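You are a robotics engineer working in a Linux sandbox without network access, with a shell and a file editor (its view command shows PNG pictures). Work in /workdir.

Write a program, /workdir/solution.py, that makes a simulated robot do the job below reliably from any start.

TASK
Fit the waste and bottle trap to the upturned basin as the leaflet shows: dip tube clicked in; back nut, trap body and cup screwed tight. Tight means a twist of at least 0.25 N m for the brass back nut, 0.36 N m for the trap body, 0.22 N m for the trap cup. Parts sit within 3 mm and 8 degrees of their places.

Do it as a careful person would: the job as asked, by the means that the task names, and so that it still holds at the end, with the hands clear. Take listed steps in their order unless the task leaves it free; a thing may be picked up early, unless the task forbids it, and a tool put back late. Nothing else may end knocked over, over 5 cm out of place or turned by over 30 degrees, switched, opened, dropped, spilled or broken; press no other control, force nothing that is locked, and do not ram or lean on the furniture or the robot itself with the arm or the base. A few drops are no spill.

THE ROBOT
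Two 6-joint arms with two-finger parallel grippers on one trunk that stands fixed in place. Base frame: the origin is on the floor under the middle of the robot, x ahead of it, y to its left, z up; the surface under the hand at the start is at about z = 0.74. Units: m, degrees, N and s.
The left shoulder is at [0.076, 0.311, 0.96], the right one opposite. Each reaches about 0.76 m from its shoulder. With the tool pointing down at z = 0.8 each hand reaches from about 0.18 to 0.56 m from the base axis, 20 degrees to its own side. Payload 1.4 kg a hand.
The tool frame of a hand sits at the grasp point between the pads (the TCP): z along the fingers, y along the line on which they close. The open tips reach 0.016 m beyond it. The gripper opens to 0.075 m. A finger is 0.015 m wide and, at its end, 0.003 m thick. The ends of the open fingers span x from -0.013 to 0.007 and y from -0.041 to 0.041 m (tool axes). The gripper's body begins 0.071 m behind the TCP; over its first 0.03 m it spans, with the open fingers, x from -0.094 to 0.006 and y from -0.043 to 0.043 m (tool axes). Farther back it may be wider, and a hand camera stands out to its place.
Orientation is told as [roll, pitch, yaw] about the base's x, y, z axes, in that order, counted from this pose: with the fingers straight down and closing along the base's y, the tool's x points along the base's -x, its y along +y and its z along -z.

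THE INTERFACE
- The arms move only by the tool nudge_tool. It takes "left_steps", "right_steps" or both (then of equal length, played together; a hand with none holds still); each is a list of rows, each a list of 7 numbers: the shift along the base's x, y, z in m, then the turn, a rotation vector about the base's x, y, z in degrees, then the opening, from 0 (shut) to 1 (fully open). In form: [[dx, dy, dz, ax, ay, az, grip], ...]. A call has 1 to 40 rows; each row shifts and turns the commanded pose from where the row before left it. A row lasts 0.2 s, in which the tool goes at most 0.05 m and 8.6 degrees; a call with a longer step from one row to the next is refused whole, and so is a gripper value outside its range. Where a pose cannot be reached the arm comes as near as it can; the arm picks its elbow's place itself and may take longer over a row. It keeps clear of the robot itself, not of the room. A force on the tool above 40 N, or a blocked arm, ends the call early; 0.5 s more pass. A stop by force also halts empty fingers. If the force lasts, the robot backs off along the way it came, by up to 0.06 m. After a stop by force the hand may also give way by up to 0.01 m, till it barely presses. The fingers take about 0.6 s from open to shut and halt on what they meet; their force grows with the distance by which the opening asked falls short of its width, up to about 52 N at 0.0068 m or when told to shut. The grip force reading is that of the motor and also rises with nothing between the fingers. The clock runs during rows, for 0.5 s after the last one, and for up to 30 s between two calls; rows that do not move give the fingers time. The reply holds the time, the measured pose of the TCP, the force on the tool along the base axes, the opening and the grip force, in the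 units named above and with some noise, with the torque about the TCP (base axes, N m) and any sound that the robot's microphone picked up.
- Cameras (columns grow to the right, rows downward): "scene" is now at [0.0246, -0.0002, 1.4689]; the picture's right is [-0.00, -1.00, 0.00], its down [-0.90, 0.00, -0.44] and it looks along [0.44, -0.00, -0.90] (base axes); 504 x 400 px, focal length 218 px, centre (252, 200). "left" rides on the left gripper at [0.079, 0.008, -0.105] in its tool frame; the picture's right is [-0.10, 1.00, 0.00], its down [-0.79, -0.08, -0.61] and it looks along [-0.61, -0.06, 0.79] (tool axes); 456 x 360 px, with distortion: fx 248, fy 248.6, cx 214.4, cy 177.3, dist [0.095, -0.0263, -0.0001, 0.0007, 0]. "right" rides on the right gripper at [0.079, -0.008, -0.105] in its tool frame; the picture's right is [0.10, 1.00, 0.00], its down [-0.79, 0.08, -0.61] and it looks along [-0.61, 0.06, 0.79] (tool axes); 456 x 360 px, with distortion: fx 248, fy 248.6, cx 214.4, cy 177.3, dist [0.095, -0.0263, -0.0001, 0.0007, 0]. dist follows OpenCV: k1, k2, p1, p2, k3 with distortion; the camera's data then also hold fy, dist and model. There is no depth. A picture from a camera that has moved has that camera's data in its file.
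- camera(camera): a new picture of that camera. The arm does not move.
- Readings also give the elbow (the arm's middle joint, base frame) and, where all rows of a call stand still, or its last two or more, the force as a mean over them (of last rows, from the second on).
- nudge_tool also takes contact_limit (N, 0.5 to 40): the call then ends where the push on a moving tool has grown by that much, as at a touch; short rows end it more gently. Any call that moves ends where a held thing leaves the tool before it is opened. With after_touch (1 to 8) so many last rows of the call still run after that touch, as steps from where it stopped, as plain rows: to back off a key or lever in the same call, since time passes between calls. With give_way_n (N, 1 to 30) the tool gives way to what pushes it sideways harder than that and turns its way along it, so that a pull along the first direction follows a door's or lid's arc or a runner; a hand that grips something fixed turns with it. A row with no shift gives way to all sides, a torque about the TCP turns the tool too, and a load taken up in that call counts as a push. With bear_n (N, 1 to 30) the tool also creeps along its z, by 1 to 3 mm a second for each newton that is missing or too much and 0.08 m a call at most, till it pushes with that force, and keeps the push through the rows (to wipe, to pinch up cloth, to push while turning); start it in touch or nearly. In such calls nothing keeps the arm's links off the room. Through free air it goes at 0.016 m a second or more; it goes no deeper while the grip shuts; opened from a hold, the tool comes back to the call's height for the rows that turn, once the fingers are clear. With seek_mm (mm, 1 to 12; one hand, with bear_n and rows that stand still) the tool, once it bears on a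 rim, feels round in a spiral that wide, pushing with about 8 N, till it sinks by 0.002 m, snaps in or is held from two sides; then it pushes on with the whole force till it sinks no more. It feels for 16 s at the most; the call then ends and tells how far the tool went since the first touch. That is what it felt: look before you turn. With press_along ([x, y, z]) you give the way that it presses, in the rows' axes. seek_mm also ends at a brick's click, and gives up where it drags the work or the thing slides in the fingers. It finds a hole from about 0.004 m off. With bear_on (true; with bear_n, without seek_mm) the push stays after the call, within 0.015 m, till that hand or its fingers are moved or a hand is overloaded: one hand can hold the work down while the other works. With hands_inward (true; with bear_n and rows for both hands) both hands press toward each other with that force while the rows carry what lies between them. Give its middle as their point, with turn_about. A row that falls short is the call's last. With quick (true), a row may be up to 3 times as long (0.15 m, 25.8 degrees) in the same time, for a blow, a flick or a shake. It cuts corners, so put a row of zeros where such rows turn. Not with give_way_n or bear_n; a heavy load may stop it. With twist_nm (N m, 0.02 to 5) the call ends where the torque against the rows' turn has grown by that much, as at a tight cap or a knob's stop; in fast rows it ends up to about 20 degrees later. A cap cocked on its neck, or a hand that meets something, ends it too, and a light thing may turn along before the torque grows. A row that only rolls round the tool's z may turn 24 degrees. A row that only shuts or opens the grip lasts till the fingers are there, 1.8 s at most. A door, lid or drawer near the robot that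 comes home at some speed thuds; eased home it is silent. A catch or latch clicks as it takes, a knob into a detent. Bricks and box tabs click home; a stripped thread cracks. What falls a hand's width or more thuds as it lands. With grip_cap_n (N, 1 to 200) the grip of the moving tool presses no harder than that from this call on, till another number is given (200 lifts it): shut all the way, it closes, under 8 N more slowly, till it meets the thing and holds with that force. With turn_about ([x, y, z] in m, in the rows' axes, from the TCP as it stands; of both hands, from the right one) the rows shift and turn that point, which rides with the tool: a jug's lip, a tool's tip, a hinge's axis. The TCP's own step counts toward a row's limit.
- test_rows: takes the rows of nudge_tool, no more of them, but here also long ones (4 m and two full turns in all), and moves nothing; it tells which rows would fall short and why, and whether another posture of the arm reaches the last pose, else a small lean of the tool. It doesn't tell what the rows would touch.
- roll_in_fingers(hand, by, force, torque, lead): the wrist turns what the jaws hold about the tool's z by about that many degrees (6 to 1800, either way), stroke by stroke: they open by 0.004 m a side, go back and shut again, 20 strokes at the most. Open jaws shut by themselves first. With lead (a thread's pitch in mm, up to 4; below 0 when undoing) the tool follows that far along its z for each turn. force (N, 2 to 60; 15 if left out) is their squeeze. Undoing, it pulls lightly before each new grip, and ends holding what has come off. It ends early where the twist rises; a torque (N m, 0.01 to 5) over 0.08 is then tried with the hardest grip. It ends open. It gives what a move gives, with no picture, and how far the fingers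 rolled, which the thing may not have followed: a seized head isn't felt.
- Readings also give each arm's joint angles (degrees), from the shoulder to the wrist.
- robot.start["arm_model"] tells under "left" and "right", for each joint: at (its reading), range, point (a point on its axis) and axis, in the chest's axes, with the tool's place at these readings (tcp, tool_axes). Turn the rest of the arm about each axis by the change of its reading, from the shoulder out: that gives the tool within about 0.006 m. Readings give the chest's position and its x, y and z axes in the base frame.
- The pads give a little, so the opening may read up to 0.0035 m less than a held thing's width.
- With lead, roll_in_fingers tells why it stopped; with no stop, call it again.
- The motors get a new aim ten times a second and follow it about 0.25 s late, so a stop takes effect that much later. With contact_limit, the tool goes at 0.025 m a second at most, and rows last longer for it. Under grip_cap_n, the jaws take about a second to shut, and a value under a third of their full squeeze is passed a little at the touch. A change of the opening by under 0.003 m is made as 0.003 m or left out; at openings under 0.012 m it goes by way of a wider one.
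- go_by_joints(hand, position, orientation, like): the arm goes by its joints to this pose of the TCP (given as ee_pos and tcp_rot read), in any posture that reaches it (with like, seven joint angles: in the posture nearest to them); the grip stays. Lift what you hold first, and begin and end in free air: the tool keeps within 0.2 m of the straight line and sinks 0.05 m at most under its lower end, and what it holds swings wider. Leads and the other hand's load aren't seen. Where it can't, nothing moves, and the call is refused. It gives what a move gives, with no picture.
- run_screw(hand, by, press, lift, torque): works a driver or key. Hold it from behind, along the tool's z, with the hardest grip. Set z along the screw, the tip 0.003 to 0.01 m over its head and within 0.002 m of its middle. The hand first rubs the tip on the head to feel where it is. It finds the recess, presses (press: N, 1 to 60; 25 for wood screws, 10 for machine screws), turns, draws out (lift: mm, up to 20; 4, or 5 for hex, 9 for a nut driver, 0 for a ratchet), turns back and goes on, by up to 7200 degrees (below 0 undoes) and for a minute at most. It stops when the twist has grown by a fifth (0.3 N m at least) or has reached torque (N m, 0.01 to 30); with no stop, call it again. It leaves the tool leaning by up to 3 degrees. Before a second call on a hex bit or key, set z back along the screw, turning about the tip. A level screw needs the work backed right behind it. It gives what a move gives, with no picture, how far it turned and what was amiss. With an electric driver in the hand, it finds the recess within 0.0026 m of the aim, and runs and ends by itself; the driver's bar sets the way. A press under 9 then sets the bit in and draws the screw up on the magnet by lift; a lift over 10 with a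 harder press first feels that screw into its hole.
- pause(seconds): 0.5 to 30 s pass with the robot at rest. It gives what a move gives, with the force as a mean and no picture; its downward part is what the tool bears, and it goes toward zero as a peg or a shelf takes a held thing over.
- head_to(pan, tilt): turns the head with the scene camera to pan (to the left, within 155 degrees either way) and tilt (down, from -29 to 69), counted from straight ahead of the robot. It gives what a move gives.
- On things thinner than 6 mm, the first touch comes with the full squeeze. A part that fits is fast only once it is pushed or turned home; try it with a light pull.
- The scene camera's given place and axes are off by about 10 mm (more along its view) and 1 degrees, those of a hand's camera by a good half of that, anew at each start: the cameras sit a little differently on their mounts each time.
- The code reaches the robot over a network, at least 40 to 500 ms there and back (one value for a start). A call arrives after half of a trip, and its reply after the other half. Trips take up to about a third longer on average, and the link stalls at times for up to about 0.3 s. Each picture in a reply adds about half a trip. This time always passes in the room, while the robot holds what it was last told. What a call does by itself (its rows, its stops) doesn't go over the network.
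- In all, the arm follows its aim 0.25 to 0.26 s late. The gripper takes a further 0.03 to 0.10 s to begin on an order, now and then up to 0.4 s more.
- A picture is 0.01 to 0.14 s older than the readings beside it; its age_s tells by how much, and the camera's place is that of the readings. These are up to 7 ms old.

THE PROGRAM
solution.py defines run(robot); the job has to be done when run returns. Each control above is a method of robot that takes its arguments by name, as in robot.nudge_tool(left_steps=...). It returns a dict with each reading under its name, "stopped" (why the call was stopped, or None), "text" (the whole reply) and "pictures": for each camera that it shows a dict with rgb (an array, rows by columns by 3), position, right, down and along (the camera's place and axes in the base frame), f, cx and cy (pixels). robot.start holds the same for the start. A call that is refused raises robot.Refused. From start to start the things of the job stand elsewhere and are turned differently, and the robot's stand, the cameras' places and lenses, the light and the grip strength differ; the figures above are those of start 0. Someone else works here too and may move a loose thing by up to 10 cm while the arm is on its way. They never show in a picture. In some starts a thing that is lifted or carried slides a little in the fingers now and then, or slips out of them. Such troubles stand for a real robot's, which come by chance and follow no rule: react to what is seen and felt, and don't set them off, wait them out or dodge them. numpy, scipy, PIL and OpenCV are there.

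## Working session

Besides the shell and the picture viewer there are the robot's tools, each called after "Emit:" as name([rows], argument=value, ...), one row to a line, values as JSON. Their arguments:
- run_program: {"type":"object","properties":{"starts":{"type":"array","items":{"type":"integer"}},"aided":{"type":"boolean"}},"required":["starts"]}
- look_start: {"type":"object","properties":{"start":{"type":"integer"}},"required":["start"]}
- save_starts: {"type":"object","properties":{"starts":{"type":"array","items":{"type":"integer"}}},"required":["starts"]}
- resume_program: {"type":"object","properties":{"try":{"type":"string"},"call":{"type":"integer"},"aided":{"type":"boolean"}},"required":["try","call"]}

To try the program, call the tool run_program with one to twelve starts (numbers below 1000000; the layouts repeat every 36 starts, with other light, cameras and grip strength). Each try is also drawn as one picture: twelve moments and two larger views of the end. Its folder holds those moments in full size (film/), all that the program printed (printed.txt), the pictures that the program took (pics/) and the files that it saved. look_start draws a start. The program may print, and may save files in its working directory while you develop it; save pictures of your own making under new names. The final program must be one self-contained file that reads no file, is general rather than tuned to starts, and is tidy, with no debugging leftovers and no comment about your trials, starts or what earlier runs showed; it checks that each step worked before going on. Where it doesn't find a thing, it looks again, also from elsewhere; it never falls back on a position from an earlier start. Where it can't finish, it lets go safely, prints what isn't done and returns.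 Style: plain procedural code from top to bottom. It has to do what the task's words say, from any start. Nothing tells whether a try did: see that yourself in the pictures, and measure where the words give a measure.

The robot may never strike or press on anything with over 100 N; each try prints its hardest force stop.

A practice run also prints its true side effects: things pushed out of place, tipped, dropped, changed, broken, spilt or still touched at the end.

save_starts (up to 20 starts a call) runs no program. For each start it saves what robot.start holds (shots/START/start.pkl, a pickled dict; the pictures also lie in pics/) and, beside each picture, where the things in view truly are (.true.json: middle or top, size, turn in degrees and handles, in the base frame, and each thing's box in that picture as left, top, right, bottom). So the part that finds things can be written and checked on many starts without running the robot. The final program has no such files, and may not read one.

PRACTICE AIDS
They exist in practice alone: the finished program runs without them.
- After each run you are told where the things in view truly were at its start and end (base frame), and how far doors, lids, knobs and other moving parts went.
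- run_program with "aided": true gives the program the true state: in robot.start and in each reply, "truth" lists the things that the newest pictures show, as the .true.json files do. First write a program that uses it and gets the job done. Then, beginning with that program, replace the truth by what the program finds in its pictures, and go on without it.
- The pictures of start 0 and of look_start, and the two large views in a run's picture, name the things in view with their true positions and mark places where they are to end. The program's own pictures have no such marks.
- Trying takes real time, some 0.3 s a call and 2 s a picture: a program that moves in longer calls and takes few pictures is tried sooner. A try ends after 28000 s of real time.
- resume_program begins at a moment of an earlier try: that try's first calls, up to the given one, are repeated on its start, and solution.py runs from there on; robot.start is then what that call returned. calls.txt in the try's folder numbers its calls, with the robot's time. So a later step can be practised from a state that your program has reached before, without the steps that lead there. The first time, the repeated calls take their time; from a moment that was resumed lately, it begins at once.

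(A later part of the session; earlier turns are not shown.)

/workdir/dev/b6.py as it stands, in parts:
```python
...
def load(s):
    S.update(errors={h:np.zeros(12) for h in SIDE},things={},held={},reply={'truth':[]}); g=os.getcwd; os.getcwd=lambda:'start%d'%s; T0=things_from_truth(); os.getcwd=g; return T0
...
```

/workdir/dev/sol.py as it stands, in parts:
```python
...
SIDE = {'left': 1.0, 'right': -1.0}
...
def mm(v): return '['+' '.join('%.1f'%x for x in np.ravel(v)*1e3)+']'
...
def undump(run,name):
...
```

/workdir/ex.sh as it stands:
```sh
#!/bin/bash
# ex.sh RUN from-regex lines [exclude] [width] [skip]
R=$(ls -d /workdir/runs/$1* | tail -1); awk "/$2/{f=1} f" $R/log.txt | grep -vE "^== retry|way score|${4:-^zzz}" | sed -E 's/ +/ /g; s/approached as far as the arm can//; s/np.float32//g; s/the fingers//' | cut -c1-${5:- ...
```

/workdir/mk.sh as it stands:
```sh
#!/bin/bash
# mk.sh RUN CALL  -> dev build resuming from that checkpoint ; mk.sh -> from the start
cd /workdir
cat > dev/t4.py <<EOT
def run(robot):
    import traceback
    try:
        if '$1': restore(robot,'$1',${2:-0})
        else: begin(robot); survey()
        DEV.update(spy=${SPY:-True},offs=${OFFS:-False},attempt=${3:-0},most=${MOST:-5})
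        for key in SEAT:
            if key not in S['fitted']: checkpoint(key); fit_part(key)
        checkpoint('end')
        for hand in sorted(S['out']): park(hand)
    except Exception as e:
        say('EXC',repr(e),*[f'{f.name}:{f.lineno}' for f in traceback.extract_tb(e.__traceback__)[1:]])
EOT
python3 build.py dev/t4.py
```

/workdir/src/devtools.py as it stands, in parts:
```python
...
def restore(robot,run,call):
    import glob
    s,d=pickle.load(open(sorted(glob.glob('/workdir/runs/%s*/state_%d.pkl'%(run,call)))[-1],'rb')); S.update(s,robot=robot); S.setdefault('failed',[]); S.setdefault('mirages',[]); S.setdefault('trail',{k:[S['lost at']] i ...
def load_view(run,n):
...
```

```bash
cd /workdir/dev; cat > h1.py <<'EOF'
from sol import *
import sys
St=undump(sys.argv[1],'strokes'); a,b=int(sys.argv[2]),int(sys.argv[3])
for i,(h,q,miss,bias,span,straight,twirl,off) in list(enumerate(St))[a:b]:
    print(i,h[0],np.degrees(q).round(0).astype(int),'need',np.degrees(miss+bias).round(1),'span',np.degrees(span).round(0).astype(int),twirl,mm(off))
EOF
python3 h1.py 088_start34 0 60 | grep ' l ' | cut -c1-140 | head -42; grep -n '!!\|anchor' ../runs/088_start34/log.txt | head -5 | cut -c1-200
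```

```text
0 l [-17  25 123  22  74 -59] need [ 0.1  0.2 -0.3  0.5 -0.  -0.1] span [  0  -3  -5  13  -2 -16] 15 [-0.1 0.5 -0.1]
1 l [-17  28 123  19  74 -58] need [-0.1  0.1 -0.   0.  -0.2  0.1] span [  0  -3  -5  13  -2 -16] 15 [-0.0 -0.0 -0.4]
2 l [-46  43  63  56  84 -24] need [-0.  -0.2  0.3 -0.1 -0.1  0.1] span [ -1   2 -10  11  -5 -15] 15 [-0.4 0.4 0.4]
3 l [-46  43  64  54  84 -24] need [-0.1 -0.2  0.4 -0.4 -0.1 -0.1] span [ -1   1 -10  11  -5 -15] 15 [-0.1 -0.6 -0.1]
4 l [-46  43  64  55  84 -23] need [-0.   0.  -0.3  0.1 -0.1 -0.1] span [ -1   2 -10  11  -5 -15] 15 [0.9 -0.4 1.0]
5 l [-46  43  64  55  84 -23] need [ 0.  -0.2 -0.  -0.1 -0.  -0.1] span [ -1   2 -10  11  -5 -15] 15 [0.5 -0.2 0.8]
11 l [ 11  34 107  22  81 -32] need [-0.1 -0.   0.1 -0.2 -0.1  0.2] span [  0  -3  -4  10  -4 -15] 15 [-0.1 -0.1 -0.2]
12 l [ 11  37 108  19  81 -32] need [-0.1 -0.1 -0.1 -0.1 -0.3 -0.2] span [  0  -3  -4  10  -4 -15] 15 [1.4 0.4 1.1]
13 l [ 11  37 108  19  81 -32] need [ 0.1  0.3 -0.4  0.4  0.1  0. ] span [  0  -3  -4  10  -4 -15] 15 [-0.3 0.0 -1.3]
14 l [-46  42  65  54  84 -23] need [-0.  -0.  -0.2 -0.2 -0.1 -0.2] span [ -1   2 -10  11  -5 -15] 15 [0.9 -1.4 1.3]
15 l [-46  42  66  52  84 -23] need [ 0.  -0.2 -0.   0.1 -0.1 -0.1] span [ -1   1  -9  10  -5 -15] 15 [-0.4 1.2 0.8]
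16 l [-46  42  66  52  84 -23] need [-0.1 -0.2  0.2  0.1 -0.2  0. ] span [ -1   1  -9  10  -5 -15] 15 [-1.1 0.8 -0.3]
17 l [-46  42  66  52  84 -23] need [ 0.   0.  -0.4  0.4  0.1  0. ] span [ -1   1  -9  10  -5 -15] 15 [0.5 -0.3 0.6]
18 l [-37  10 150  -6 110  28] need [-0.   0.1  0.4 -0.2  0.2 -0.1] span [ -3  -9   0   5  -9 -17] 15 [-2.4 0.9 -1.4]
19 l [-37  13 151 -10 110  28] need [-0.3 -0.5  0.8  0.  -0.5 -1.2] span [ -3 -10   1   4  -9 -17] 15 [-3.4 1.9 -0.2]
20 l [-37  13 151 -10 110  28] need [-0.5 -1.2  1.   0.3 -1.  -2.4] span [ -3 -10   1   4  -9 -17] 15 [-2.4 1.7 1.7]
21 l [-37  13 151 -10 110  28] need [-0.7 -1.7  1.   0.2 -1.4 -3.4] span [ -3 -10   1   4  -9 -17] 15 [-0.5 -0.2 3.3]
28 l [ -2  28 119  17  80 -34] need [-0.2 -0.3 -1.1  2.4 -1.2 -2.7] span [ -1  -3  -4  11  -4 -15] 15 [-0.1 0.5 4.8]
29 l [ -1  30 120  14  80 -34] need [-0.  -0.5 -0.5  2.  -0.9 -2.5] span [ -1  -3  -4  11  -4 -15] 15 [-2.0 0.6 1.1]
30 l [ -1  30 120  14  80 -34] need [-0.1 -0.5 -0.8  2.1 -1.1 -2.7] span [ -1  -3  -4  11  -4 -15] 15 [-0.6 -0.2 1.0]
31 l [-46  45  60  57  84 -24] need [-0.3  0.1 -1.4  1.9 -1.5 -2.6] span [  0   2 -10  11  -5 -15] 15 [-1.5 0.5 5.3]
32 l [-46  45  62  55  84 -24] need [-0.4  0.3 -1.8  2.4 -1.7 -2.9] span [  0   1 -10  10  -5 -15] 15 [-0.4 0.7 2.0]
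33 l [-46  45  61  56  83 -23] need [-0.4  0.2 -1.9  2.2 -1.6 -2.7] span [  0   2 -10  11  -5 -15] 15 [-1.1 -0.4 1.7]
34 l [-46  45  61  56  83 -23] need [-0.2  0.3 -2.1  2.7 -1.3 -2.8] span [  0   2 -10  11  -5 -15] 15 [-1.7 1.1 1.6]
35 l [-46  45  61  56  83 -23] need [-0.3  0.2 -1.9  2.5 -1.4 -2.8] span [  0   2 -10  11  -5 -15] 15 [-2.1 0.9 1.8]
36 l [-46  45  61  56  83 -23] need [-0.3  0.2 -1.5  2.2 -1.4 -2.6] span [  0   2 -10  11  -5 -15] 15 [-2.0 1.3 0.3]
37 l [-46  45  61  56  83 -23] need [-0.3  0.2 -1.8  2.4 -1.5 -2.5] span [  0   2 -10  11  -5 -15] 15 [-1.7 1.1 1.4]
38 l [-46  45  61  56  83 -23] need [-0.3 -0.1 -1.1  1.9 -1.6 -2.8] span [  0   2 -10  11  -5 -15] 15 [-2.6 1.5 0.2]
39 l [-46  45  61  56  83 -23] need [-0.3  0.3 -1.9  2.4 -1.6 -2.9] span [  0   2 -10  11  -5 -15] 15 [-1.8 1.0 0.6]
40 l [-46  45  61  56  83 -23] need [-0.3  0.4 -1.3  2.2 -1.5 -2.8] span [  0   2 -10  11  -5 -15] 15 [-3.1 2.0 -2.8]
41 l [-47  41  69  49  82 -23] need [-0.3  0.4 -2.2  2.8 -1.5 -2.9] span [ -1   2 -10  11  -6 -15] 15 [-1.6 0.7 1.4]
42 l [-47  41  69  49  82 -23] need [-0.3  0.1 -1.7  2.4 -1.3 -2.8] span [ -1   2 -10  11  -6 -15] 15 [-2.3 1.1 2.0]
43 l [-47  41  69  49  82 -23] need [-0.4  0.4 -2.4  2.8 -1.4 -2.8] span [ -1   2 -10  11  -6 -15] 15 [-2.0 -0.4 2.5]
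44 l [-47  41  69  49  82 -23] need [-0.4  0.  -1.4  2.  -1.5 -2.6] span [ -1   2 -10  11  -6 -15] 15 [-2.0 0.6 1.3]
45 l [-47  41  69  49  82 -23] need [-0.4  0.1 -1.2  2.  -1.6 -2.7] span [ -1   2 -10  11  -6 -15] 15 [-3.0 0.9 -0.8]
46 l [-47  41  69  49  82 -23] need [-0.4  0.2 -1.7  2.4 -1.6 -2.7] span [ -1   2 -10  11  -6 -15] 15 [-2.1 1.4 0.7]
47 l [-47  41  69  49  82 -23] need [-0.4  0.2 -1.4  2.1 -1.5 -2.8] span [ -1   2 -10  11  -6 -15] 15 [-2.8 0.9 -0.8]
48 l [-47  41  69  49  82 -23] need [-0.3  0.  -1.1  1.9 -1.3 -2.8] span [ -1   2 -10  11  -6 -15] 15 [-2.5 1.7 -1.0]
49 l [-48  35  85  31  78 -23] need [-0.2  0.  -0.5  1.9 -1.4 -3.1] span [ 0  0 -2  2 -2 -3] 15 [-4.2 4.3 -4.6]
50 l [-48  35  85  31  78 -23] need [-0.1  0.1 -0.4  1.4 -1.  -2.9] span [ 0  0 -2  2 -2 -3] 15 [-2.0 1.3 -2.9]
51 l [-48  35  85  31  78 -23] need [-0.2  0.  -1.4  2.2 -1.3 -2.8] span [ 0  0 -2  2 -2 -3] 15 [-0.4 -1.2 3.0]
52 l [-48  35  85  31  78 -23] need [-0.3 -0.  -0.7  1.5 -1.5 -3.1] span [ 0  0 -2  2 -2 -3] 15 [-1.8 0.1 -1.1]
227:   !! c569 stopped in row 6 (left hand): the held thing left the tool
229:   !! c573 stopped in row 6 (left hand): the held thing left the tool
277:   !! c774 heard: snap
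321:   !! c946 right hand out of reach, approached as far as the arm can: row 1 (row 1: the arm can't take that pose from this posture; short by 0.0 m and 3.0 degrees)
```

```bash
cd /workdir/dev; cat > h2.py <<'EOF'
from sol import *
import sys,glob
allr=[]
for R in sorted(glob.glob('/workdir/runs/08[1-9]_*'))+sorted(glob.glob('/workdir/runs/09*')):
    n=R.split('/')[-1]
    if int(n[:3])<int(sys.argv[1]): continue
    St=undump(n+'/../'+n if 0 else n,'strokes') if 0 else None
    St=[]
    try:
        with open(R+'/strokes.pkl','rb') as f:
            while True: St.append(pickle.load(f))
    except Exception: pass
    if len(St)<20: continue
    out=''
    for h in SIDE:
        N=np.array([np.degrees(s[2]+s[3]) for s in St if s[0]==h])
        if len(N)<6: continue
        allr.append(N)
        M=np.array([np.median(N[i:i+6],0) for i in range(len(N)-5)])
        bad=abs(M).max(1)>1.0
        if bad.any():
            i=abs(M).max(1).argmax(); Q=np.array([np.degrees(s[1]) for s in St if s[0]==h])
            out+=f' {h[0]} {bad.sum()}/{len(N)} first {bad.argmax()} {M[i].round(1)} q{Q[bad.argmax()+2].round(0).astype(int)}'
    if out: print(n,out)
A=np.vstack(allr); print(np.percentile(abs(A),[50,90,97,99],axis=0).round(2))
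EOF
python3 h2.py 81 | cut -c1-220; sed -n '/^def move_to/,/^def look_at/p' ../src/s3_room.py; sed -n '/^def way_to/,/^def move_to/p' ../src/s3_room.py
```

```text
081_start16  l 45/68 first 15 [-0.3  1.3 -2.5  1.6  0.5  0.2] q[-36  45  60  55  79 -18] r 26/140 first 47 [ 0.2  0.7 -0.5 -3.   0.6  0.3] q[28 54 87 71 89 25]
081_start19  l 43/194 first 75 [-0.3  1.1 -2.1  1.9 -0.5  0.7] q[-27  52  51  67  69 -70]
082_start18  r 5/43 first 6 [-0.1 -0.2  0.  -1.2  0.   0. ] q[ 38  39  80  20  74 -19]
082_start26  l 39/115 first 26 [-0.4  1.6 -3.   2.3 -0.2  0.3] q[-34  43  64  54  85 -23] r 5/63 first 41 [ 0.4  0.5 -1.5  0.8  0.   0.2] q[ 36  28  69  42  75 -16]
082_start27  l 17/111 first 68 [-0.1  0.4 -1.6  1.   0.2  0.5] q[-59  51  66  31  87   0]
082_start29  r 1/41 first 35 [ 0.  -0.7  0.9 -1.2 -0.1  0.2] q[ 43  27  75  42  77 -24]
082_start31  r 3/35 first 0 [-0.1  2.7  0.7 -1.8 -0.8 -0.7] q[  0  13 148  21 122  95]
082_start32  l 23/164 first 117 [-0.   2.3  0.4  1.8 -0.9  0.1] q[-34  19  83  66  78 -61] r 3/32 first 24 [-0.1  0.5  0.7 -1.1 -0.1 -0. ] q[ 48  31  74  40  78 -14]
084_start0  l 2/98 first 28 [-0.1 -0.6  1.1 -0.9  0.2  0. ] q[ -4  66  48  65  98 105] r 19/34 first 7 [-0.   2.   0.6 -1.4 -0.5  0.8] q[67 67 52 69 90  7]
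084_start2  l 33/73 first 26 [-0.2  1.6 -3.2  1.5  0.7  0.1] q[ -1  60  62  35  79 -27] r 3/116 first 50 [ 0.  -0.1  0.3 -1.1 -0.3  0.2] q[-14  75  48  61  44  25]
084_start21  l 6/110 first 81 [-0.2  1.6  0.  -1.3 -1.   0.2] q[ 23  39 107  11 100  19] r 12/62 first 38 [-0.3  0.8  1.1  3.2  1.6 -0.3] q[ 39  27  90   1  68 -14]
084_start23  l 4/127 first 38 [-0.2  1.5 -0.5 -0.6 -0.  -0.5] q[-19  54  72  74 123 -19]
084_start27  l 33/185 first 114 [-0.5  0.5  0.9  2.9  1.9 -0.1] q[-40  14 103  13  69 -15] r 1/63 first 51 [-0.1 -0.  -1.   0.4 -0.3 -0.4] q[ 33  29  80  25  70 -15]
084_start31  l 13/103 first 54 [-0.1  0.5 -1.3  1.4 -0.5 -0.7] q[-44  59  65  74 123 -66] r 22/96 first 0 [  0.9  12.1   2.9 -13.9   2.2   4.4] q[  0  14 148  22 122  96]
084_start32  r 1/47 first 26 [ 0.3 -0.2 -0.3  0.7 -0.1  1. ] q[  2  23 150   9  35  94]
084_start4  r 48/177 first 21 [ -0.   14.1   2.9 -12.8   0.7   5.4] q[17 40 90 -4 96 -1]
088_start0  r 12/71 first 5 [-0.   1.4  0.7 -2.3  1.2  1. ] q[ 52  42 104  41  80  54]
088_start34  l 69/92 first 12 [ 0.  -1.7  2.1 -1.8 -0.1 -3.1] q[-37  13 151 -10 110  28] r 34/115 first 18 [ 0.4 -0.8  0.8 -0.8  0.2  1.3] q[ 35  27  96  37  83 -24]
088_start48  l 20/96 first 15 [ 0.1  0.3 -0.5  0.1  1.5  0.7] q[-33  48  56  69  76 -70] r 3/35 first 21 [ 0.1 -0.1  0.5 -1.2 -0.   0.3] q[  9  65  62  21 128 103]
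088_start49  l 2/117 first 29 [-0.4  0.1 -1.   0.5  0.   0.2] q[-30  43  68  61  75 -64] r 19/71 first 0 [ 1.1  5.5 -9.7 -0.1  0.4 -0.7] q[  9  92  15  20  66 -19]
088_start57  l 62/141 first 28 [-0.1  1.7 -2.3  2.1  0.3  0.1] q[-26  41  68  56  83 -21] r 10/37 first 18 [ 0.9 -0.6  0.4  0.2  1.5  0.8] q[ 61  59  74  67 106 -33]
088_start63  r 1/52 first 26 [ 0.1 -0.4  0.5 -1.1 -0.3 -0. ] q[ 2 46 97 58 58 55]
088_start67  l 37/130 first 48 [-0.2  1.5 -3.1  3.1 -1.  -1.6] q[-53  35 139 -47 114   1] r 3/39 first 25 [ 0.6  0.2  0.3 -0.7  1.3  0.6] q[ 37   2 161 -25  64 -31]
088_start71  l 2/40 first 33 [-0.1  0.6 -1.2  0.9  0.3  0.4] q[-52  35  59  63  77 -22]
[[0.08 0.2  0.27 0.26 0.19 0.14]
 [0.25 0.61 0.85 0.95 0.58 0.43]
 [0.48 1.21 1.79 2.1  1.27 0.97]
 [0.75 1.78 2.58 2.99 1.73 2.78]]
def move_to(hand, p, R):
    travel(hand, solve(hand, p, R))


def park(hand):
    follow(hand, way_to(hand, FOLDED + np.radians([65 * SIDE[hand], 0, 0, 0, 0, 0])))
    S['out'].discard(hand)


def look_at(hand, target, reach, side=0, slant=0):
def way_to(hand, q1):
    """Postures that lead to q1, with the arm raised or drawn in as far as it takes to clear everything."""
    q0, points, best = joints(hand), load_points(hand), (-np.inf, None)
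    for drawn in (0, 0.4, 0.8):
        for raised in np.radians([0, 6, 12, 20, 30, 42, 56]):
            over = [q + drawn * (FOLDED - q) * [0, 1, 1, 1, 0, 0] for q in (q0, q1)]
            corners = [q0, *[np.r_[q[0], max(q[1] - raised, min(q[1], -0.6)), q[2:]] for q in over], q1]
            legs = [np.linspace(a, b, int(np.degrees(abs(b - a).max()) / 2) + 2) for a, b in zip(corners, corners[1:])]
            qs = np.vstack(legs)
            gaps = np.minimum(*room(hand, qs, points))
            gone = np.degrees(np.r_[0, np.cumsum(abs(np.diff(qs, axis=0)).max(1))])
            need = np.minimum(0.03, np.minimum(gaps[0] + gone * 0.001, gaps[-1] + (gone[-1] - gone) * 0.001) - 0.002)
            short = (gaps - need).clip(None, 0)
            score = short.min() + 0.1 * short.sum() - 0.002 * (~clear_of_trunk(hand, qs)).sum() - raised * 1e-4 - drawn * 2e-4
            if score > best[0]:
                best = score, np.vstack([np.vstack([leg[3::3], leg[-1:]]) for leg in legs])
            if score > -0.001:
                return best[1]
    say('   way score %.3f' % best[0]) if best[0] < -0.005 else None  # dev
    return best[1]


def travel(hand, q):
    """Swing an arm to a posture, once the other one is out of the way."""
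    for other in S['out'] - {hand}:
        park(other)
    S['out'].add(hand)
    for _ in range(2):
        if follow(hand, way_to(hand, q)) or not S['reply']['stopped']:
            return
    raise RuntimeError(f'the {hand} arm is held up')


def move_to(hand, p, R):
```

```bash
cd /workdir; grep -h "anchor" runs/08[48]*/log.txt | cut -c1-80 | sort | uniq -c | head; for r in 0 48 57; do ./ex.sh 088_start$r '^== blue' 40 'nothing|viewpoint|== retry|seated.*False' 130 | sed '/^== cup/,$d' | cut -c1-130; echo; done
```

```text
      4    anchor refused
== blue call 662 t1776 12:21 cpu 83
 plan blue left cost 1/1 tilt 20 hd 73
 seen 130 blue 0.88 1.00 raw z 752.3 lean 0.7 [428.3 419.0 753.1] {off -14 6 -1 y-87/90}
 seen 131 blue 0.88 1.00 raw z 752.9 lean 0.3 [429.0 417.9 753.2] {off -13 5 -1 y-87/90}
 held 132 0.86 [2.7 0.0 3.3] tip 1.4 w 35.5 
 held 133 0.89 [-0.4 -0.1 0.6] tip 0.6 w 35.5 
 stack 133 0.62 281 [0.3 -0.6 0.5] raw [0.6 -0.9 0.1] lean 0.3
 truly {2 -3 960 t1 y167}
 held 134 0.88 [-0.4 -0.1 0.6] tip 0.3 w 35.5 
 stack 134 0.61 251 [1.6 2.1 0.9] raw [1.5 1.7 0.9] lean 0.4
 lowered, held up 4.3 w 35.4
 TROUBLE the blue did not go over
 held 135 0.00 [0.0 0.0 0.0] tip 0.0 w 35.4 unseen
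 TROUBLE the blue slipped out of 
 stack 136 0.54 291 [-2.2 -1.6 -1.0] raw [-2.2 -1.6 -1.4] lean 0.6
 stack 137 0.58 347 [1.1 -0.1 0.0] raw [1.5 -1.1 -0.5] lean 0.4
 stack 138 0.63 311 [-1.2 -0.3 -0.7] raw [-1.4 -0.4 -1.4] lean 0.4
 find again blue [413.9 34.2 977.0] [414.0 38.0 961.0] [429.0 417.9 753.2]
 seen 139 blue 0.87 1.00 raw z 927.0 lean 22.7 [409.1 32.7 927.0] {off -4 -3 1 y167/-3}
 plan blue left cost 0/0 tilt 26 hd -5
 seen 140 blue 0.84 1.00 raw z 926.9 lean 22.9 [407.9 32.7 926.9] {off -5 -3 1 y167/-40}
 seen 141 blue 0.83 1.00 raw z 927.6 lean 22.2 [408.4 31.7 927.6] {off -5 -4 1 y167/-40}
 truly {-2 -6 931 t25 y167}
 held 142 0.75 [-1.3 -0.4 -0.9] tip 1.7 w 58.5 
 stack 142 0.58 191 [0.1 -1.6 0.7] raw [0.2 -1.9 0.7] lean 0.3
 held 143 0.58 [-0.5 -0.0 -0.2] tip 1.6 w 58.5 
 down
 held 144 0.62 [0.3 -0.0 0.1] tip 0.8 w 58.5 
 stack 145 0.56 285 [0.6 1.9 0.1] raw [0.6 1.8 -0.2] lean 0.4
 seated blue 145 True 0.62 [-0.7 0.0 0.4] lean 0.6 {1 0 920 t0 y172} 

== blue call 614 t1593 12:19 cpu 66
 plan blue left cost 2/0 tilt 25 hd 37
 seen 123 blue 0.86 1.00 raw z 753.5 lean 1.2 [517.1 409.7 753.7] {off -14 13 -0 y-121/51}
 seen 124 blue 0.86 1.00 raw z 753.7 lean 0.9 [517.2 410.7 753.9] {off -14 14 -0 y-121/51}
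 held 125 0.86 [-0.7 -0.0 -0.2] tip 0.4 w 36.2 
 held 126 0.00 [0.0 0.0 0.0] tip 0.0 w 36.1 unseen
 TROUBLE the blue slipped out of 
 find again blue [445.8 24.3 978.2] [516.7 408.2 802.7] [517.2 410.7 753.9]
 seen 127 blue 0.75 1.00 raw z 794.7 lean 10.3 [482.8 -28.2 794.7] {off 7 4 -13 y-98/-5}
 plan blue right cost 24/17 tilt 44 hd 52
 seen 128 blue 0.50 1.00 raw z 806.3 lean 10.2 [472.0 -17.6 806.3] {off -4 14 -2 y-98/85}
 plan blue right cost 15/9 tilt 48 hd 42
 seen 129 blue 0.97 1.00 raw z 810.0 lean 11.3 [469.8 -27.9 810.0] {off -6 4 2 y-98/74}
 seen 130 blue 0.87 1.00 raw z 810.5 lean 11.3 [469.8 -27.8 810.5] {off -6 4 2 y-98/74}
 held 131 0.91 [0.9 -0.3 0.3] tip 0.9 w 35.0 
 held 132 0.86 [0.3 0.0 -0.5] tip 0.1 w 35.0 
 stack 132 0.50 263 [0.0 -0.2 0.8] raw [-0.9 -0.4 0.9] lean 0.6
 truly {0 2 960 t178 y-111}
 held 133 0.91 [0.3 0.0 -0.4] tip 0.2 w 35.0 
 stack 133 0.46 231 [0.3 0.2 1.8] raw [0.2 1.4 1.8] lean 1.2
 TROUBLE the blue did not go over
 held 134 0.00 [0.0 0.0 0.0] tip 0.0 w 35.0 unseen
 TROUBLE the blue slipped out of 
 stack 135 0.49 334 [0.9 -1.9 -1.9] raw [0.7 -2.3 -1.5] lean 0.2
 stack 136 0.57 284 [-0.3 0.0 0.2] raw [-1.7 0.4 0.8] lean 0.6
 stack 137 0.53 328 [0.9 -0.7 -0.0] raw [0.2 -0.8 0.4] lean 0.4
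 find again blue [466.3 52.6 971.1] [464.0 53.1 960.7] [469.8 -27.8 810.5]
 seen 138 blue 0.75 1.00 raw z 922.3 lean 25.8 [472.2 51.1 922.3] {off -1 8 -4 y-121/2}
 plan blue right cost 7/0 tilt 37 hd -13
 seen 139 blue 0.89 1.00 raw z 927.0 lean 26.5 [469.2 46.6 927.0] {off -4 3 1 y-121/30}
 seen 140 blue 0.76 1.00 raw z 929.1 lean 26.5 [467.9 47.2 929.1] {off -5 4 3 y-121/29}
 truly {5 -4 929 t155 y-120}
 held 141 0.80 [1.9 0.1 1.2] tip 1.0 w 58.6 
 stack 141 0.56 227 [-1.8 0.7 0.5] raw [-1.7 1.1 0.5] lean 0.5
 held 142 0.75 [0.9 0.2 -0.1] tip 1.7 w 58.4 
 down
 held 143 0.73 [-0.7 -0.0 -0.4] tip 1.9 w 58.4 
 stack 144 0.49 346 [1.2 0.1 -0.4] raw [0.9 -1.2 1.0] lean 0.8
 seated blue 144 True 0.63 [0.2 -2.1 0.7] lean 0.9 {1 0 920 t180 y-108} 

== blue call 725 t1934 12:22 cpu 114
 plan blue left cost 3/1 tilt 30 hd 50
 seen 150 blue 0.92 1.00 raw z 752.3 lean 1.4 [476.7 448.3 753.0] {off 15 -13 -1 y-109/69}
 seen 151 blue 0.94 1.00 raw z 752.4 lean 1.4 [477.6 447.7 752.9] {off 16 -13 -1 y-109/69}
 held 152 0.86 [2.0 0.6 1.9] tip 1.6 w 35.3 
 held 153 0.86 [0.1 -0.1 -0.2] tip 0.4 w 35.3 
 stack 153 0.79 213 [-1.4 -1.3 -0.2] raw [-2.3 -0.7 -0.1] lean 0.4
 truly {2 -2 964 t1 y176}
 held 154 0.86 [0.1 0.0 0.1] tip 0.2 w 35.3 
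 stack 154 0.74 213 [0.7 1.6 0.3] raw [0.4 1.6 0.3] lean 0.4
 TROUBLE the blue did not go over
 held 155 0.00 [0.0 0.0 0.0] tip 0.0 w 35.3 unseen
 TROUBLE the blue slipped out of 
 stack 156 0.68 312 [0.7 -0.9 0.2] raw [-0.1 -0.5 0.4] lean 0.6
 stack 157 0.74 343 [-0.4 -1.4 -0.5] raw [-1.0 -1.5 -1.0] lean 0.7
 stack 158 0.73 288 [-0.9 -0.1 0.1] raw [-1.6 0.4 0.1] lean 0.5
 find again blue [488.7 94.0 976.4] [488.9 93.1 962.9] [477.6 447.7 752.9]
 seen 159 blue 0.80 1.00 raw z 939.1 lean 40.1 [488.3 87.8 939.1] {off 10 -7 1 y162/-3}
 plan blue left cost 8/2 tilt 24 hd -42
 seen 160 blue 0.80 1.00 raw z 939.5 lean 40.4 [490.7 88.0 939.5] {off 13 -7 1 y162/-53}
 seen 161 blue 0.78 1.00 raw z 939.4 lean 40.5 [490.9 87.9 939.4] {off 13 -7 1 y162/-53}
 truly {-1 -7 940 t40 y162}
 held 162 0.66 [0.2 0.1 0.1] tip 0.9 w 58.5 
 stack 162 0.64 231 [2.3 1.0 0.7] raw [2.3 1.4 0.7] lean 0.4
 held 163 0.91 [0.5 -1.0 0.2] tip 1.7 w 58.5 
 down
 held 164 0.78 [1.0 -0.8 0.2] tip 2.4 w 58.5 
 stack 165 0.71 312 [-0.9 -0.2 -0.2] raw [-1.7 0.1 -0.1] lean 0.5
 seated blue 165 True 0.66 [-0.7 -0.2 0.9] lean 1.1 {0 0 920 t0 y-168} 
```

```bash
cd /workdir; ./ex.sh 088_start4 '^== white' 90 'viewpoint|== retry|^  waste|nothing' 140 | cut -c1-140 | head -70
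```

```text
== white call 200 t559 12:09 cpu 32
 plan white left cost 0/0 tilt 15 hd 26
 seen 57 white 0.68 1.00 raw z 753.7 lean 0.4 [382.2 441.7 753.9] {off -4 6 0 y-97/49}
 seen 58 white 0.62 1.00 raw z 753.8 lean 0.3 [382.1 441.2 753.8] {off -4 5 0 y-97/49}
 held 59 0.61 [-1.3 0.0 -1.1] tip 1.4 w 57.8 
 held 60 0.58 [0.3 -0.1 -0.1] tip 0.3 w 57.8 
 truly {-1 3 880 t3 y-156}
 held 61 0.60 [0.1 -0.1 -0.1] tip 4.1 w 57.8 
 held 62 0.63 [0.5 -0.2 -0.1] tip 1.6 w 57.8 
 down
 held 63 0.64 [-0.0 0.3 -0.5] tip 1.0 w 57.8 
 seated white 64 True 0.64 [-1.5 0.2 0.9] lean 0.5 {-1 0 843 t0 y172} 
== nut call 224 t617 12:10 cpu 35
 plan nut right cost 4/0 tilt 35 hd 13
 seen 65 nut 0.71 0.99 raw z 736.3 lean 0.3 [507.7 -285.9 738.7] {off -4 0 -1 y165/45}
 seen 66 nut 0.69 0.99 raw z 738.0 lean 0.2 [508.7 -286.0 739.2] {off -3 -0 -0 y165/45}
 held 67 0.61 [-0.8 -0.1 1.0] tip 0.4 w 52.0 
 held 68 0.64 [-0.0 0.1 0.1] tip 0.2 w 52.0 
 truly {1 -2 875 t1 y-147}
 held 69 0.63 [-0.3 -0.1 0.5] tip 0.1 w 52.0 
 truly {-4 -2 874 t1 y-147}
 held 70 0.63 [0.3 0.1 -0.5] tip 0.1 w 52.0 
 !! c242 stopped in row 15 (right hand): the held thing left the tool
 held 71 0.00 [0.0 0.0 0.0] tip 0.0 w 32.3 unseen
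 TROUBLE the nut slipped out of 
 seated nut 72 True 0.66 [-0.9 -1.0 1.0] lean 2.0 {0 0 860 t0 y-141} 
 screwing nut 2.0 left tilt 15 from 36 to -83
 !! c393 stopped in row 7 (left hand): twist
 twist free 0.11 0.32 0.56
 tight after 1440 z 845.0 free [0.08 0.11 0.15] higher 0.0
 seated nut 87 True 0.65 [-0.6 -0.2 1.3] lean 0.5 {0 0 850 t0 y-149} 
== red call 401 t1054 12:14 cpu 43
 plan red left cost 3/3 tilt 15 hd 69
 seen 88 red 0.60 1.00 raw z 753.3 lean 0.4 [465.6 380.4 753.8] {off -6 5 0 y-97/80}
 seen 89 red 0.69 1.00 raw z 754.3 lean 0.1 [465.6 379.4 754.1] {off -6 4 1 y-97/80}
 held 90 0.70 [2.2 0.2 0.9] tip 0.6 w 23.5 
 held 91 0.77 [0.1 -0.0 -0.1] tip 0.2 w 23.5 
 stack 91 0.62 119 [-0.2 -0.3 0.4] raw [-0.5 -0.4 0.8] lean 0.4
 truly {2 -2 877 t1 y177}
 held 92 0.57 [0.2 0.0 -0.4] tip 0.4 w 23.5 
 stack 92 0.64 113 [0.2 -0.7 0.7] raw [0.2 -0.8 0.7] lean 0.5
 pinched 40.8
 pinched 40.8
 stack 93 0.65 108 [-0.9 0.4 -1.1] raw [-1.0 0.5 -1.2] lean 0.4
 seated red 93 True 0.63 [-0.6 0.6 -0.5] lean 1.7 {0 0 870 t0 y-179} 
== body call 442 t1180 12:15 cpu 45
 plan body left cost 26/18 tilt 46 hd -59 -> [300.0 220.0] up
 seen 94 body 0.67 0.99 raw z 771.9 lean 90.0 [534.8 -198.8 771.9] {off -1 1 0 y167/77}
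 seen 95 body 0.65 0.98 raw z 769.7 lean 89.7 [534.0 -198.0 769.7] {off -1 1 0 y167/77}
 bad width 0.0575
 held 96 0.58 [-1.8 0.2 -1.4] tip 0.1 w 50.7 
 held 97 0.63 [-0.1 0.3 0.2] tip 0.4 w 50.7 
 plan body left cost 0/0 tilt 20 hd -2
 seen 98 body 0.78 0.94 raw z 739.7 lean 0.6 [300.7 220.1 739.9] {off -4 -1 -1 y-30/-30}
 seen 99 body 0.70 0.94 raw z 739.3 lean 0.6 [300.9 221.4 739.6] {off -4 0 -1 y-30/-30}
 held 100 0.65 [-0.5 -0.5 -0.5] tip 0.7 w 50.7 
 held 101 0.61 [5.5 0.7 -0.2] tip 3.3 w 50.7 
 stack 101 0.80 58 [-0.3 0.3 -0.1] raw [0.3 -0.0 -1.3] lean 0.4
 truly {12 -7 908 t1 y-18}
 held 102 0.75 [0.1 0.1 0.9] tip 0.4 w 50.7 
 stack 102 0.50 74 [2.1 1.9 1.2] raw [2.1 1.9 1.2] lean 0.5
 truly {14 -6 911 t0 y-18}
 held 103 0.72 [0.0 -0.0 0.3] tip 0.2 w 50.7 
 stack 103 0.54 71 [0.5 0.2 0.3] raw [0.5 0.1 0.3] lean 0.4
 drawn [-1.5 -1.2 0.0] hu -2.4 deg 65
 held 104 0.70 [-1.5 0.6 0.8] tip 1.6 w 50.7 
 pulled up 1.5 of 11.0 [-11.7, 3.0, -9.2]
 screwing body 2.7 left tilt 25 from 31 to -78
 sight 105 0.72 [-1.9 -0.2 -3.7] z 868.0 {-1 -14 903 t0 y-95}
 !! c611 stopped in row 5 (left hand): twist
```

```bash
cd /workdir; sed -n '/^== white/,$p' runs/088_start4/log.txt | grep -vE 'viewpoint|== retry|^  waste|nothing' | cut -c1-140 | head -60
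```

```text
== white call 139 t377 12:08 cpu 26
 plan white left cost 8/0 tilt -25 hd 13 -> [260.0 100.0] up
  seen 45 white 0.92 1.00 raw z 753.7 lean 0.0 [309.2 377.3 753.9] {off -3 -3 0 y-115/30}
  seen 46 white 0.92 1.00 raw z 753.5 lean 0.4 [309.4 378.0 753.8] {off -3 -2 0 y-115/30}
  held 47 0.79 [0.2 0.2 -0.6] tip 0.8 w 58.1 
  held 48 0.54 [1.2 1.0 1.4] tip 11.4 w 57.9 
 plan white right cost 18/12 tilt 40 hd 32
  seen 49 white 0.68 1.00 raw z 741.5 lean 0.4 [259.2 104.9 740.8] {off -3 4 1 y166/95}
  seen 50 white 0.62 1.00 raw z 740.0 lean 0.4 [257.3 104.4 740.0] {off -5 3 1 y166/95}
  held 51 0.45 [-1.0 0.1 -0.1] tip 0.3 w 57.9 
   !! c168 stopped in row 17 (right hand): the held thing left the tool
  held 52 0.00 [0.0 0.0 0.0] tip 0.0 w 28.5 unseen
 TROUBLE the white slipped out of the fingers
 seated white 53 False 0.27 [1.4 1.1 -2.1] lean 2.0 {3 70 811 t10 y52} None
 seated white 54 False 0.30 [-2.2 -0.8 1.2] lean 1.1 {3 70 811 t10 y52} (np.float32(0.0053515434), np.float32(-0.8447776))
 seated white 55 False 0.45 [1.3 0.5 -2.1] lean 3.1 {3 70 811 t10 y52} (np.float32(0.00080013275), np.float32(-0.9358125))
 find again white [628.5 -148.8 915.4] [256.5 105.6 790.8] [257.3 104.4 740.0]
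  seen 56 white 0.51 1.00 raw z 818.8 lean 4.4 [608.7 -101.0 818.8] {off -14 -19 9 y52/2}
 plan white right cost 26/17 tilt 45 hd -47
  seen 57 white 0.39 1.00 raw z 802.0 lean 5.8 [625.4 -87.0 802.0] {off 2 -5 -7 y52/-23}
 plan white right cost 33/26 tilt 36 hd -14
  seen 58 white 0.45 1.00 raw z 802.3 lean 7.1 [625.0 -85.8 802.3] {off 2 -4 -7 y52/6}
  seen 59 white 0.39 1.00 raw z 805.8 lean 8.5 [620.3 -84.8 805.8] {off -3 -3 -4 y52/6}
  held 60 0.00 [0.0 0.0 0.0] tip 0.0 w 58.1 unseen
  held 61 0.00 [0.0 0.0 0.0] tip 0.0 w 58.1 unseen
 TROUBLE the white has slid in the fingers
  held 62 0.00 [0.0 0.0 0.0] tip 0.0 w 58.1 unseen
  held 63 0.00 [0.0 0.0 0.0] tip 0.0 w 58.1 unseen
 plan white right cost 18/12 tilt 40 hd 20
  seen 64 white 0.64 1.00 raw z 739.5 lean 0.4 [440.5 -42.6 739.8] {off -5 -2 0 y92/54}
  seen 65 white 0.62 1.00 raw z 737.9 lean 0.5 [438.7 -40.9 738.7] {off -6 0 -1 y92/54}
  held 66 0.46 [0.0 0.1 -0.8] tip 1.3 w 57.9 
   !! c214 stopped in row 17 (right hand): the held thing left the tool
  held 67 0.00 [0.0 0.0 0.0] tip 0.0 w 40.3 unseen
 TROUBLE the white slipped out of the fingers
 seated white 68 False 0.39 [1.9 1.2 -2.8] lean 4.9 {30 -14 838 t68 y62} (np.float32(0.006560564), np.float32(-0.83496666))
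 seated white 69 False 0.48 [-0.4 -1.0 -1.3] lean 2.1 {30 -14 838 t68 y62} (np.float32(0.0010488033), np.float32(-0.9958267))
 seated white 70 False 0.34 [1.0 0.6 -0.5] lean 0.5 {30 -14 838 t68 y62} (np.float32(-0.0012614727), np.float32(-0.80965376))
 find again white [630.2 -148.9 907.8] [441.4 -38.9 791.2] [438.7 -40.9 738.7]
  seen 71 white 0.55 1.00 raw z 843.0 lean 39.2 [618.3 -153.7 843.0] {off -32 11 6 y62/0}
 plan white right cost 7/0 tilt 73 hd 42
  NOT seen 72 white 0.34 1.00 None {off -32 11 6 y62/42}
 find again white [618.3 -153.7 843.0] [630.2 -148.9 907.8] [441.4 -38.9 791.2] [438.7 -40.9 738.7]
  seen 73 white 0.55 1.00 raw z 833.9 lean 41.4 [625.6 -140.8 833.9] {off -24 24 -3 y62/1}
 plan white right cost 16/8 tilt 71 hd 43
  NOT seen 74 white 0.00 1.00 None {off -24 24 -3 y62/42}
 find again white [625.6 -140.8 833.9] [618.3 -153.7 843.0] [630.2 -148.9 907.8] [441.4 -38.9 791.2]
  seen 104 white 0.32 1.00 raw z 723.9 lean 5.0 [492.6 -408.1 739.9] 
 plan white right cost 31/25 tilt 40 hd -24
  NOT seen 105 white 0.16 1.00 None 
 find again white [492.6 -408.1 739.9] [625.6 -140.8 833.9] [618.3 -153.7 843.0] [630.2 -148.9 907.8]
  seen 125 white 0.31 1.00 raw z 723.3 lean 4.8 [491.5 -405.6 739.9] {off -158 -240 -97 y62/1}
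 plan white right cost 31/25 tilt 40 hd -24
  NOT seen 126 white 0.15 1.00 None {off -158 -240 -97 y62/-38}
 find again white [491.5 -405.6 739.9] [492.6 -408.1 739.9] [625.6 -140.8 833.9] [618.3 -153.7 843.0]
  seen 129 white 0.46 1.00 raw z 842.3 lean 39.9 [619.8 -159.2 842.3] {off -31 6 5 y62/-6}
 plan white right cost 7/1 tilt 73 hd -16
  NOT seen 130 white 0.15 1.00 None {off -31 6 5 y62/-16}
 find again white [619.8 -159.2 842.3] [491.5 -405.6 739.9] [492.6 -408.1 739.9] [625.6 -140.8 833.9]
 TROUBLE the white was not found
```

```bash
cd /workdir; sed -n '166,170p;213,215p' runs/088_start4/calls.txt | cut -c1-250; cat ex.sh; sed -i 's#\*/log.txt#/log.txt#' ex.sh; grep -n "glob" dev/show.py | cut -c1-200; sed -i "s#runs/%s\*/#runs/%s/#g" src/devtools.py; SPY=False MOST=8 ./mk.sh; python3 dev/show.py 088_start4 2 1.2 0 51r 66r 60r 71r
```

```text
166 461.4 s nudge_tool
167 461.5 s camera
168 467.1 s nudge_tool
169 467.3 s camera
170 469.7 s nudge_tool
213 575.1 s camera
214 579.8 s nudge_tool
215 579.9 s camera
#!/bin/bash
# ex.sh RUN from-regex lines [exclude] [width] [skip]
R=$(ls -d /workdir/runs/$1* | tail -1); awk "/$2/{f=1} f" $R/log.txt | grep -vE "^== retry|way score|${4:-^zzz}" | sed -E 's/ +/ /g; s/approached as far as the arm can//; s/np.float32//g; s/the fingers//' | cut -c1-${5:-100} | tail -n +${6:-1} | head -${3:-30}
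2:import sys,pickle,cv2,numpy as np,os,glob
3:run=sorted(glob.glob('/workdir/runs/'+sys.argv[1]+'*'))[-1];cols=int(sys.argv[2]);sc=float(sys.argv[3]);hw=int(sys.argv[4]);F=[]
```

View /workdir/dev/z.png

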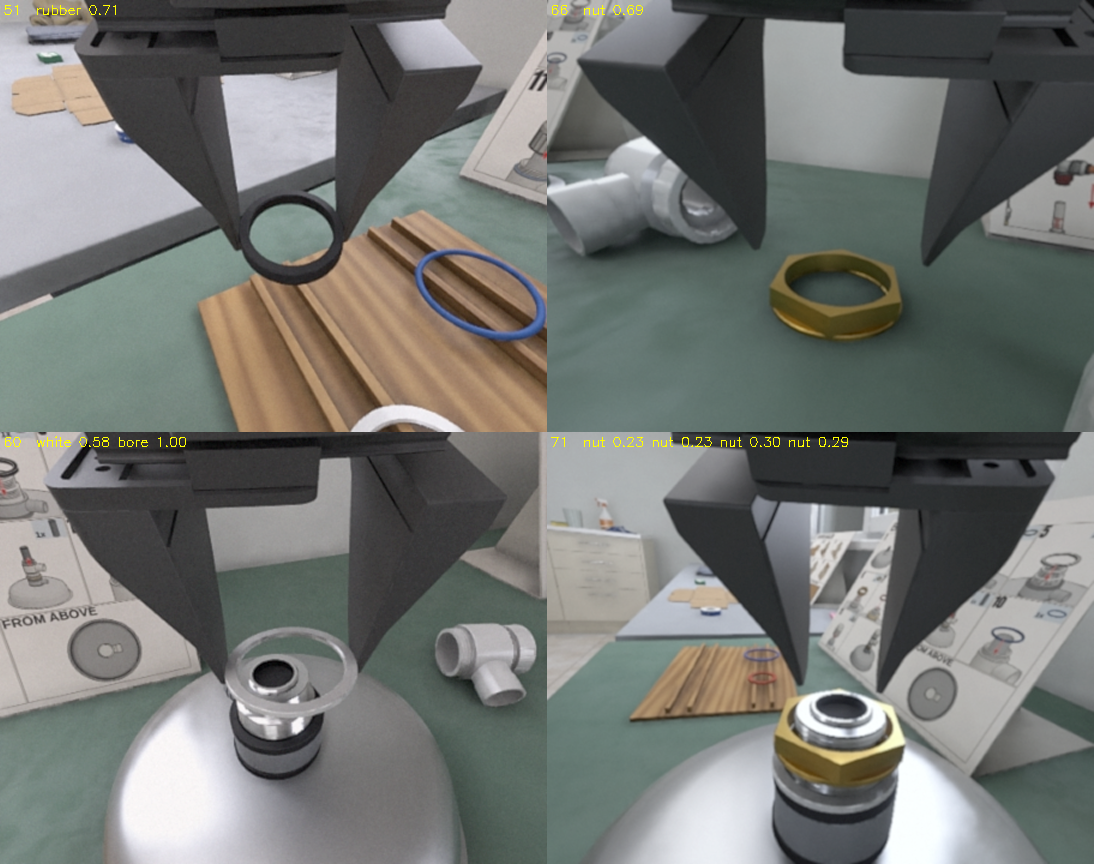

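```bash
cd /workdir; sed -i "s#sys.argv\[1\]+'\*'))#sys.argv[1]))#" dev/show.py; sed -i 's#runs/$1\* #runs/$1 #' ex.sh; python3 dev/show.py 088_start4 2 1.2 0 51r 66r 60r 71r
```

```text
(no output)
```

View /workdir/dev/z.png

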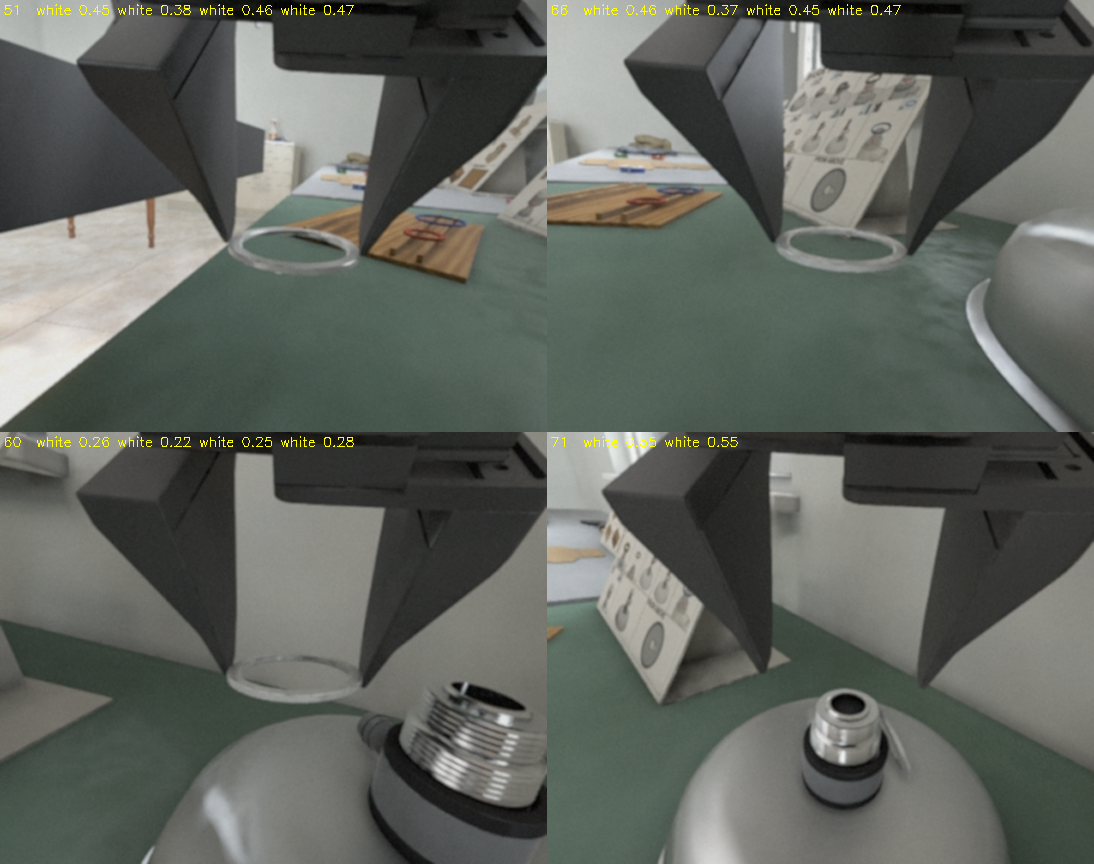

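```bash
cd /workdir; head -3 dev/d6.out | cut -c1-300; grep -lE "plan (first rubber|second rubber|white|red|blue).*->" runs/08[1-8]*/log.txt | sed 's#runs/##; s#/log.txt##' | tr '\n' ' '; echo; grep -hE "plan (first rubber|second rubber|white|red|blue).*->" runs/08[1-8]*/log.txt | cut -c1-90 | head -20
```

```text
18 fir:L1@20 col:R4@35 sec:L1@20 whi:L1@20 nut:R4@35 red:L4@20 bod:R28@40~R3@-40^L1@25 tub:R22@41^L4@35 blu:L3@30 cup:R11@45 14s
19 fir:L2@25 col:L6@40 sec:L1@25 whi:L1@25 nut:R12@50 red:L3@30 bod:R6@40^L4@35 tub:R11@40^L8@40 blu:L5@35 cup:R8@56^L6@40 15s
20 fir:L1@15 col:L2@25 sec:L0@15 whi:L1@15 nut:R2@25 red:L3@15 bod:R6@32^L0@20 tub:R6@40^L2@25 blu:L1@20 cup:R6@40 13s
084_start2 084_start4 088_start4 
 plan red left cost 8/4 tilt 25 hd -31 -> [420.0 200.0] up
 plan second rubber left cost 9/0 tilt -25 hd 10 -> [260.0 100.0] up
 plan white left cost 8/0 tilt -25 hd 13 -> [260.0 100.0] up
 plan second rubber left cost 9/0 tilt -25 hd 10 -> [260.0 100.0] up
 plan white left cost 8/0 tilt -25 hd 13 -> [260.0 100.0] up
```

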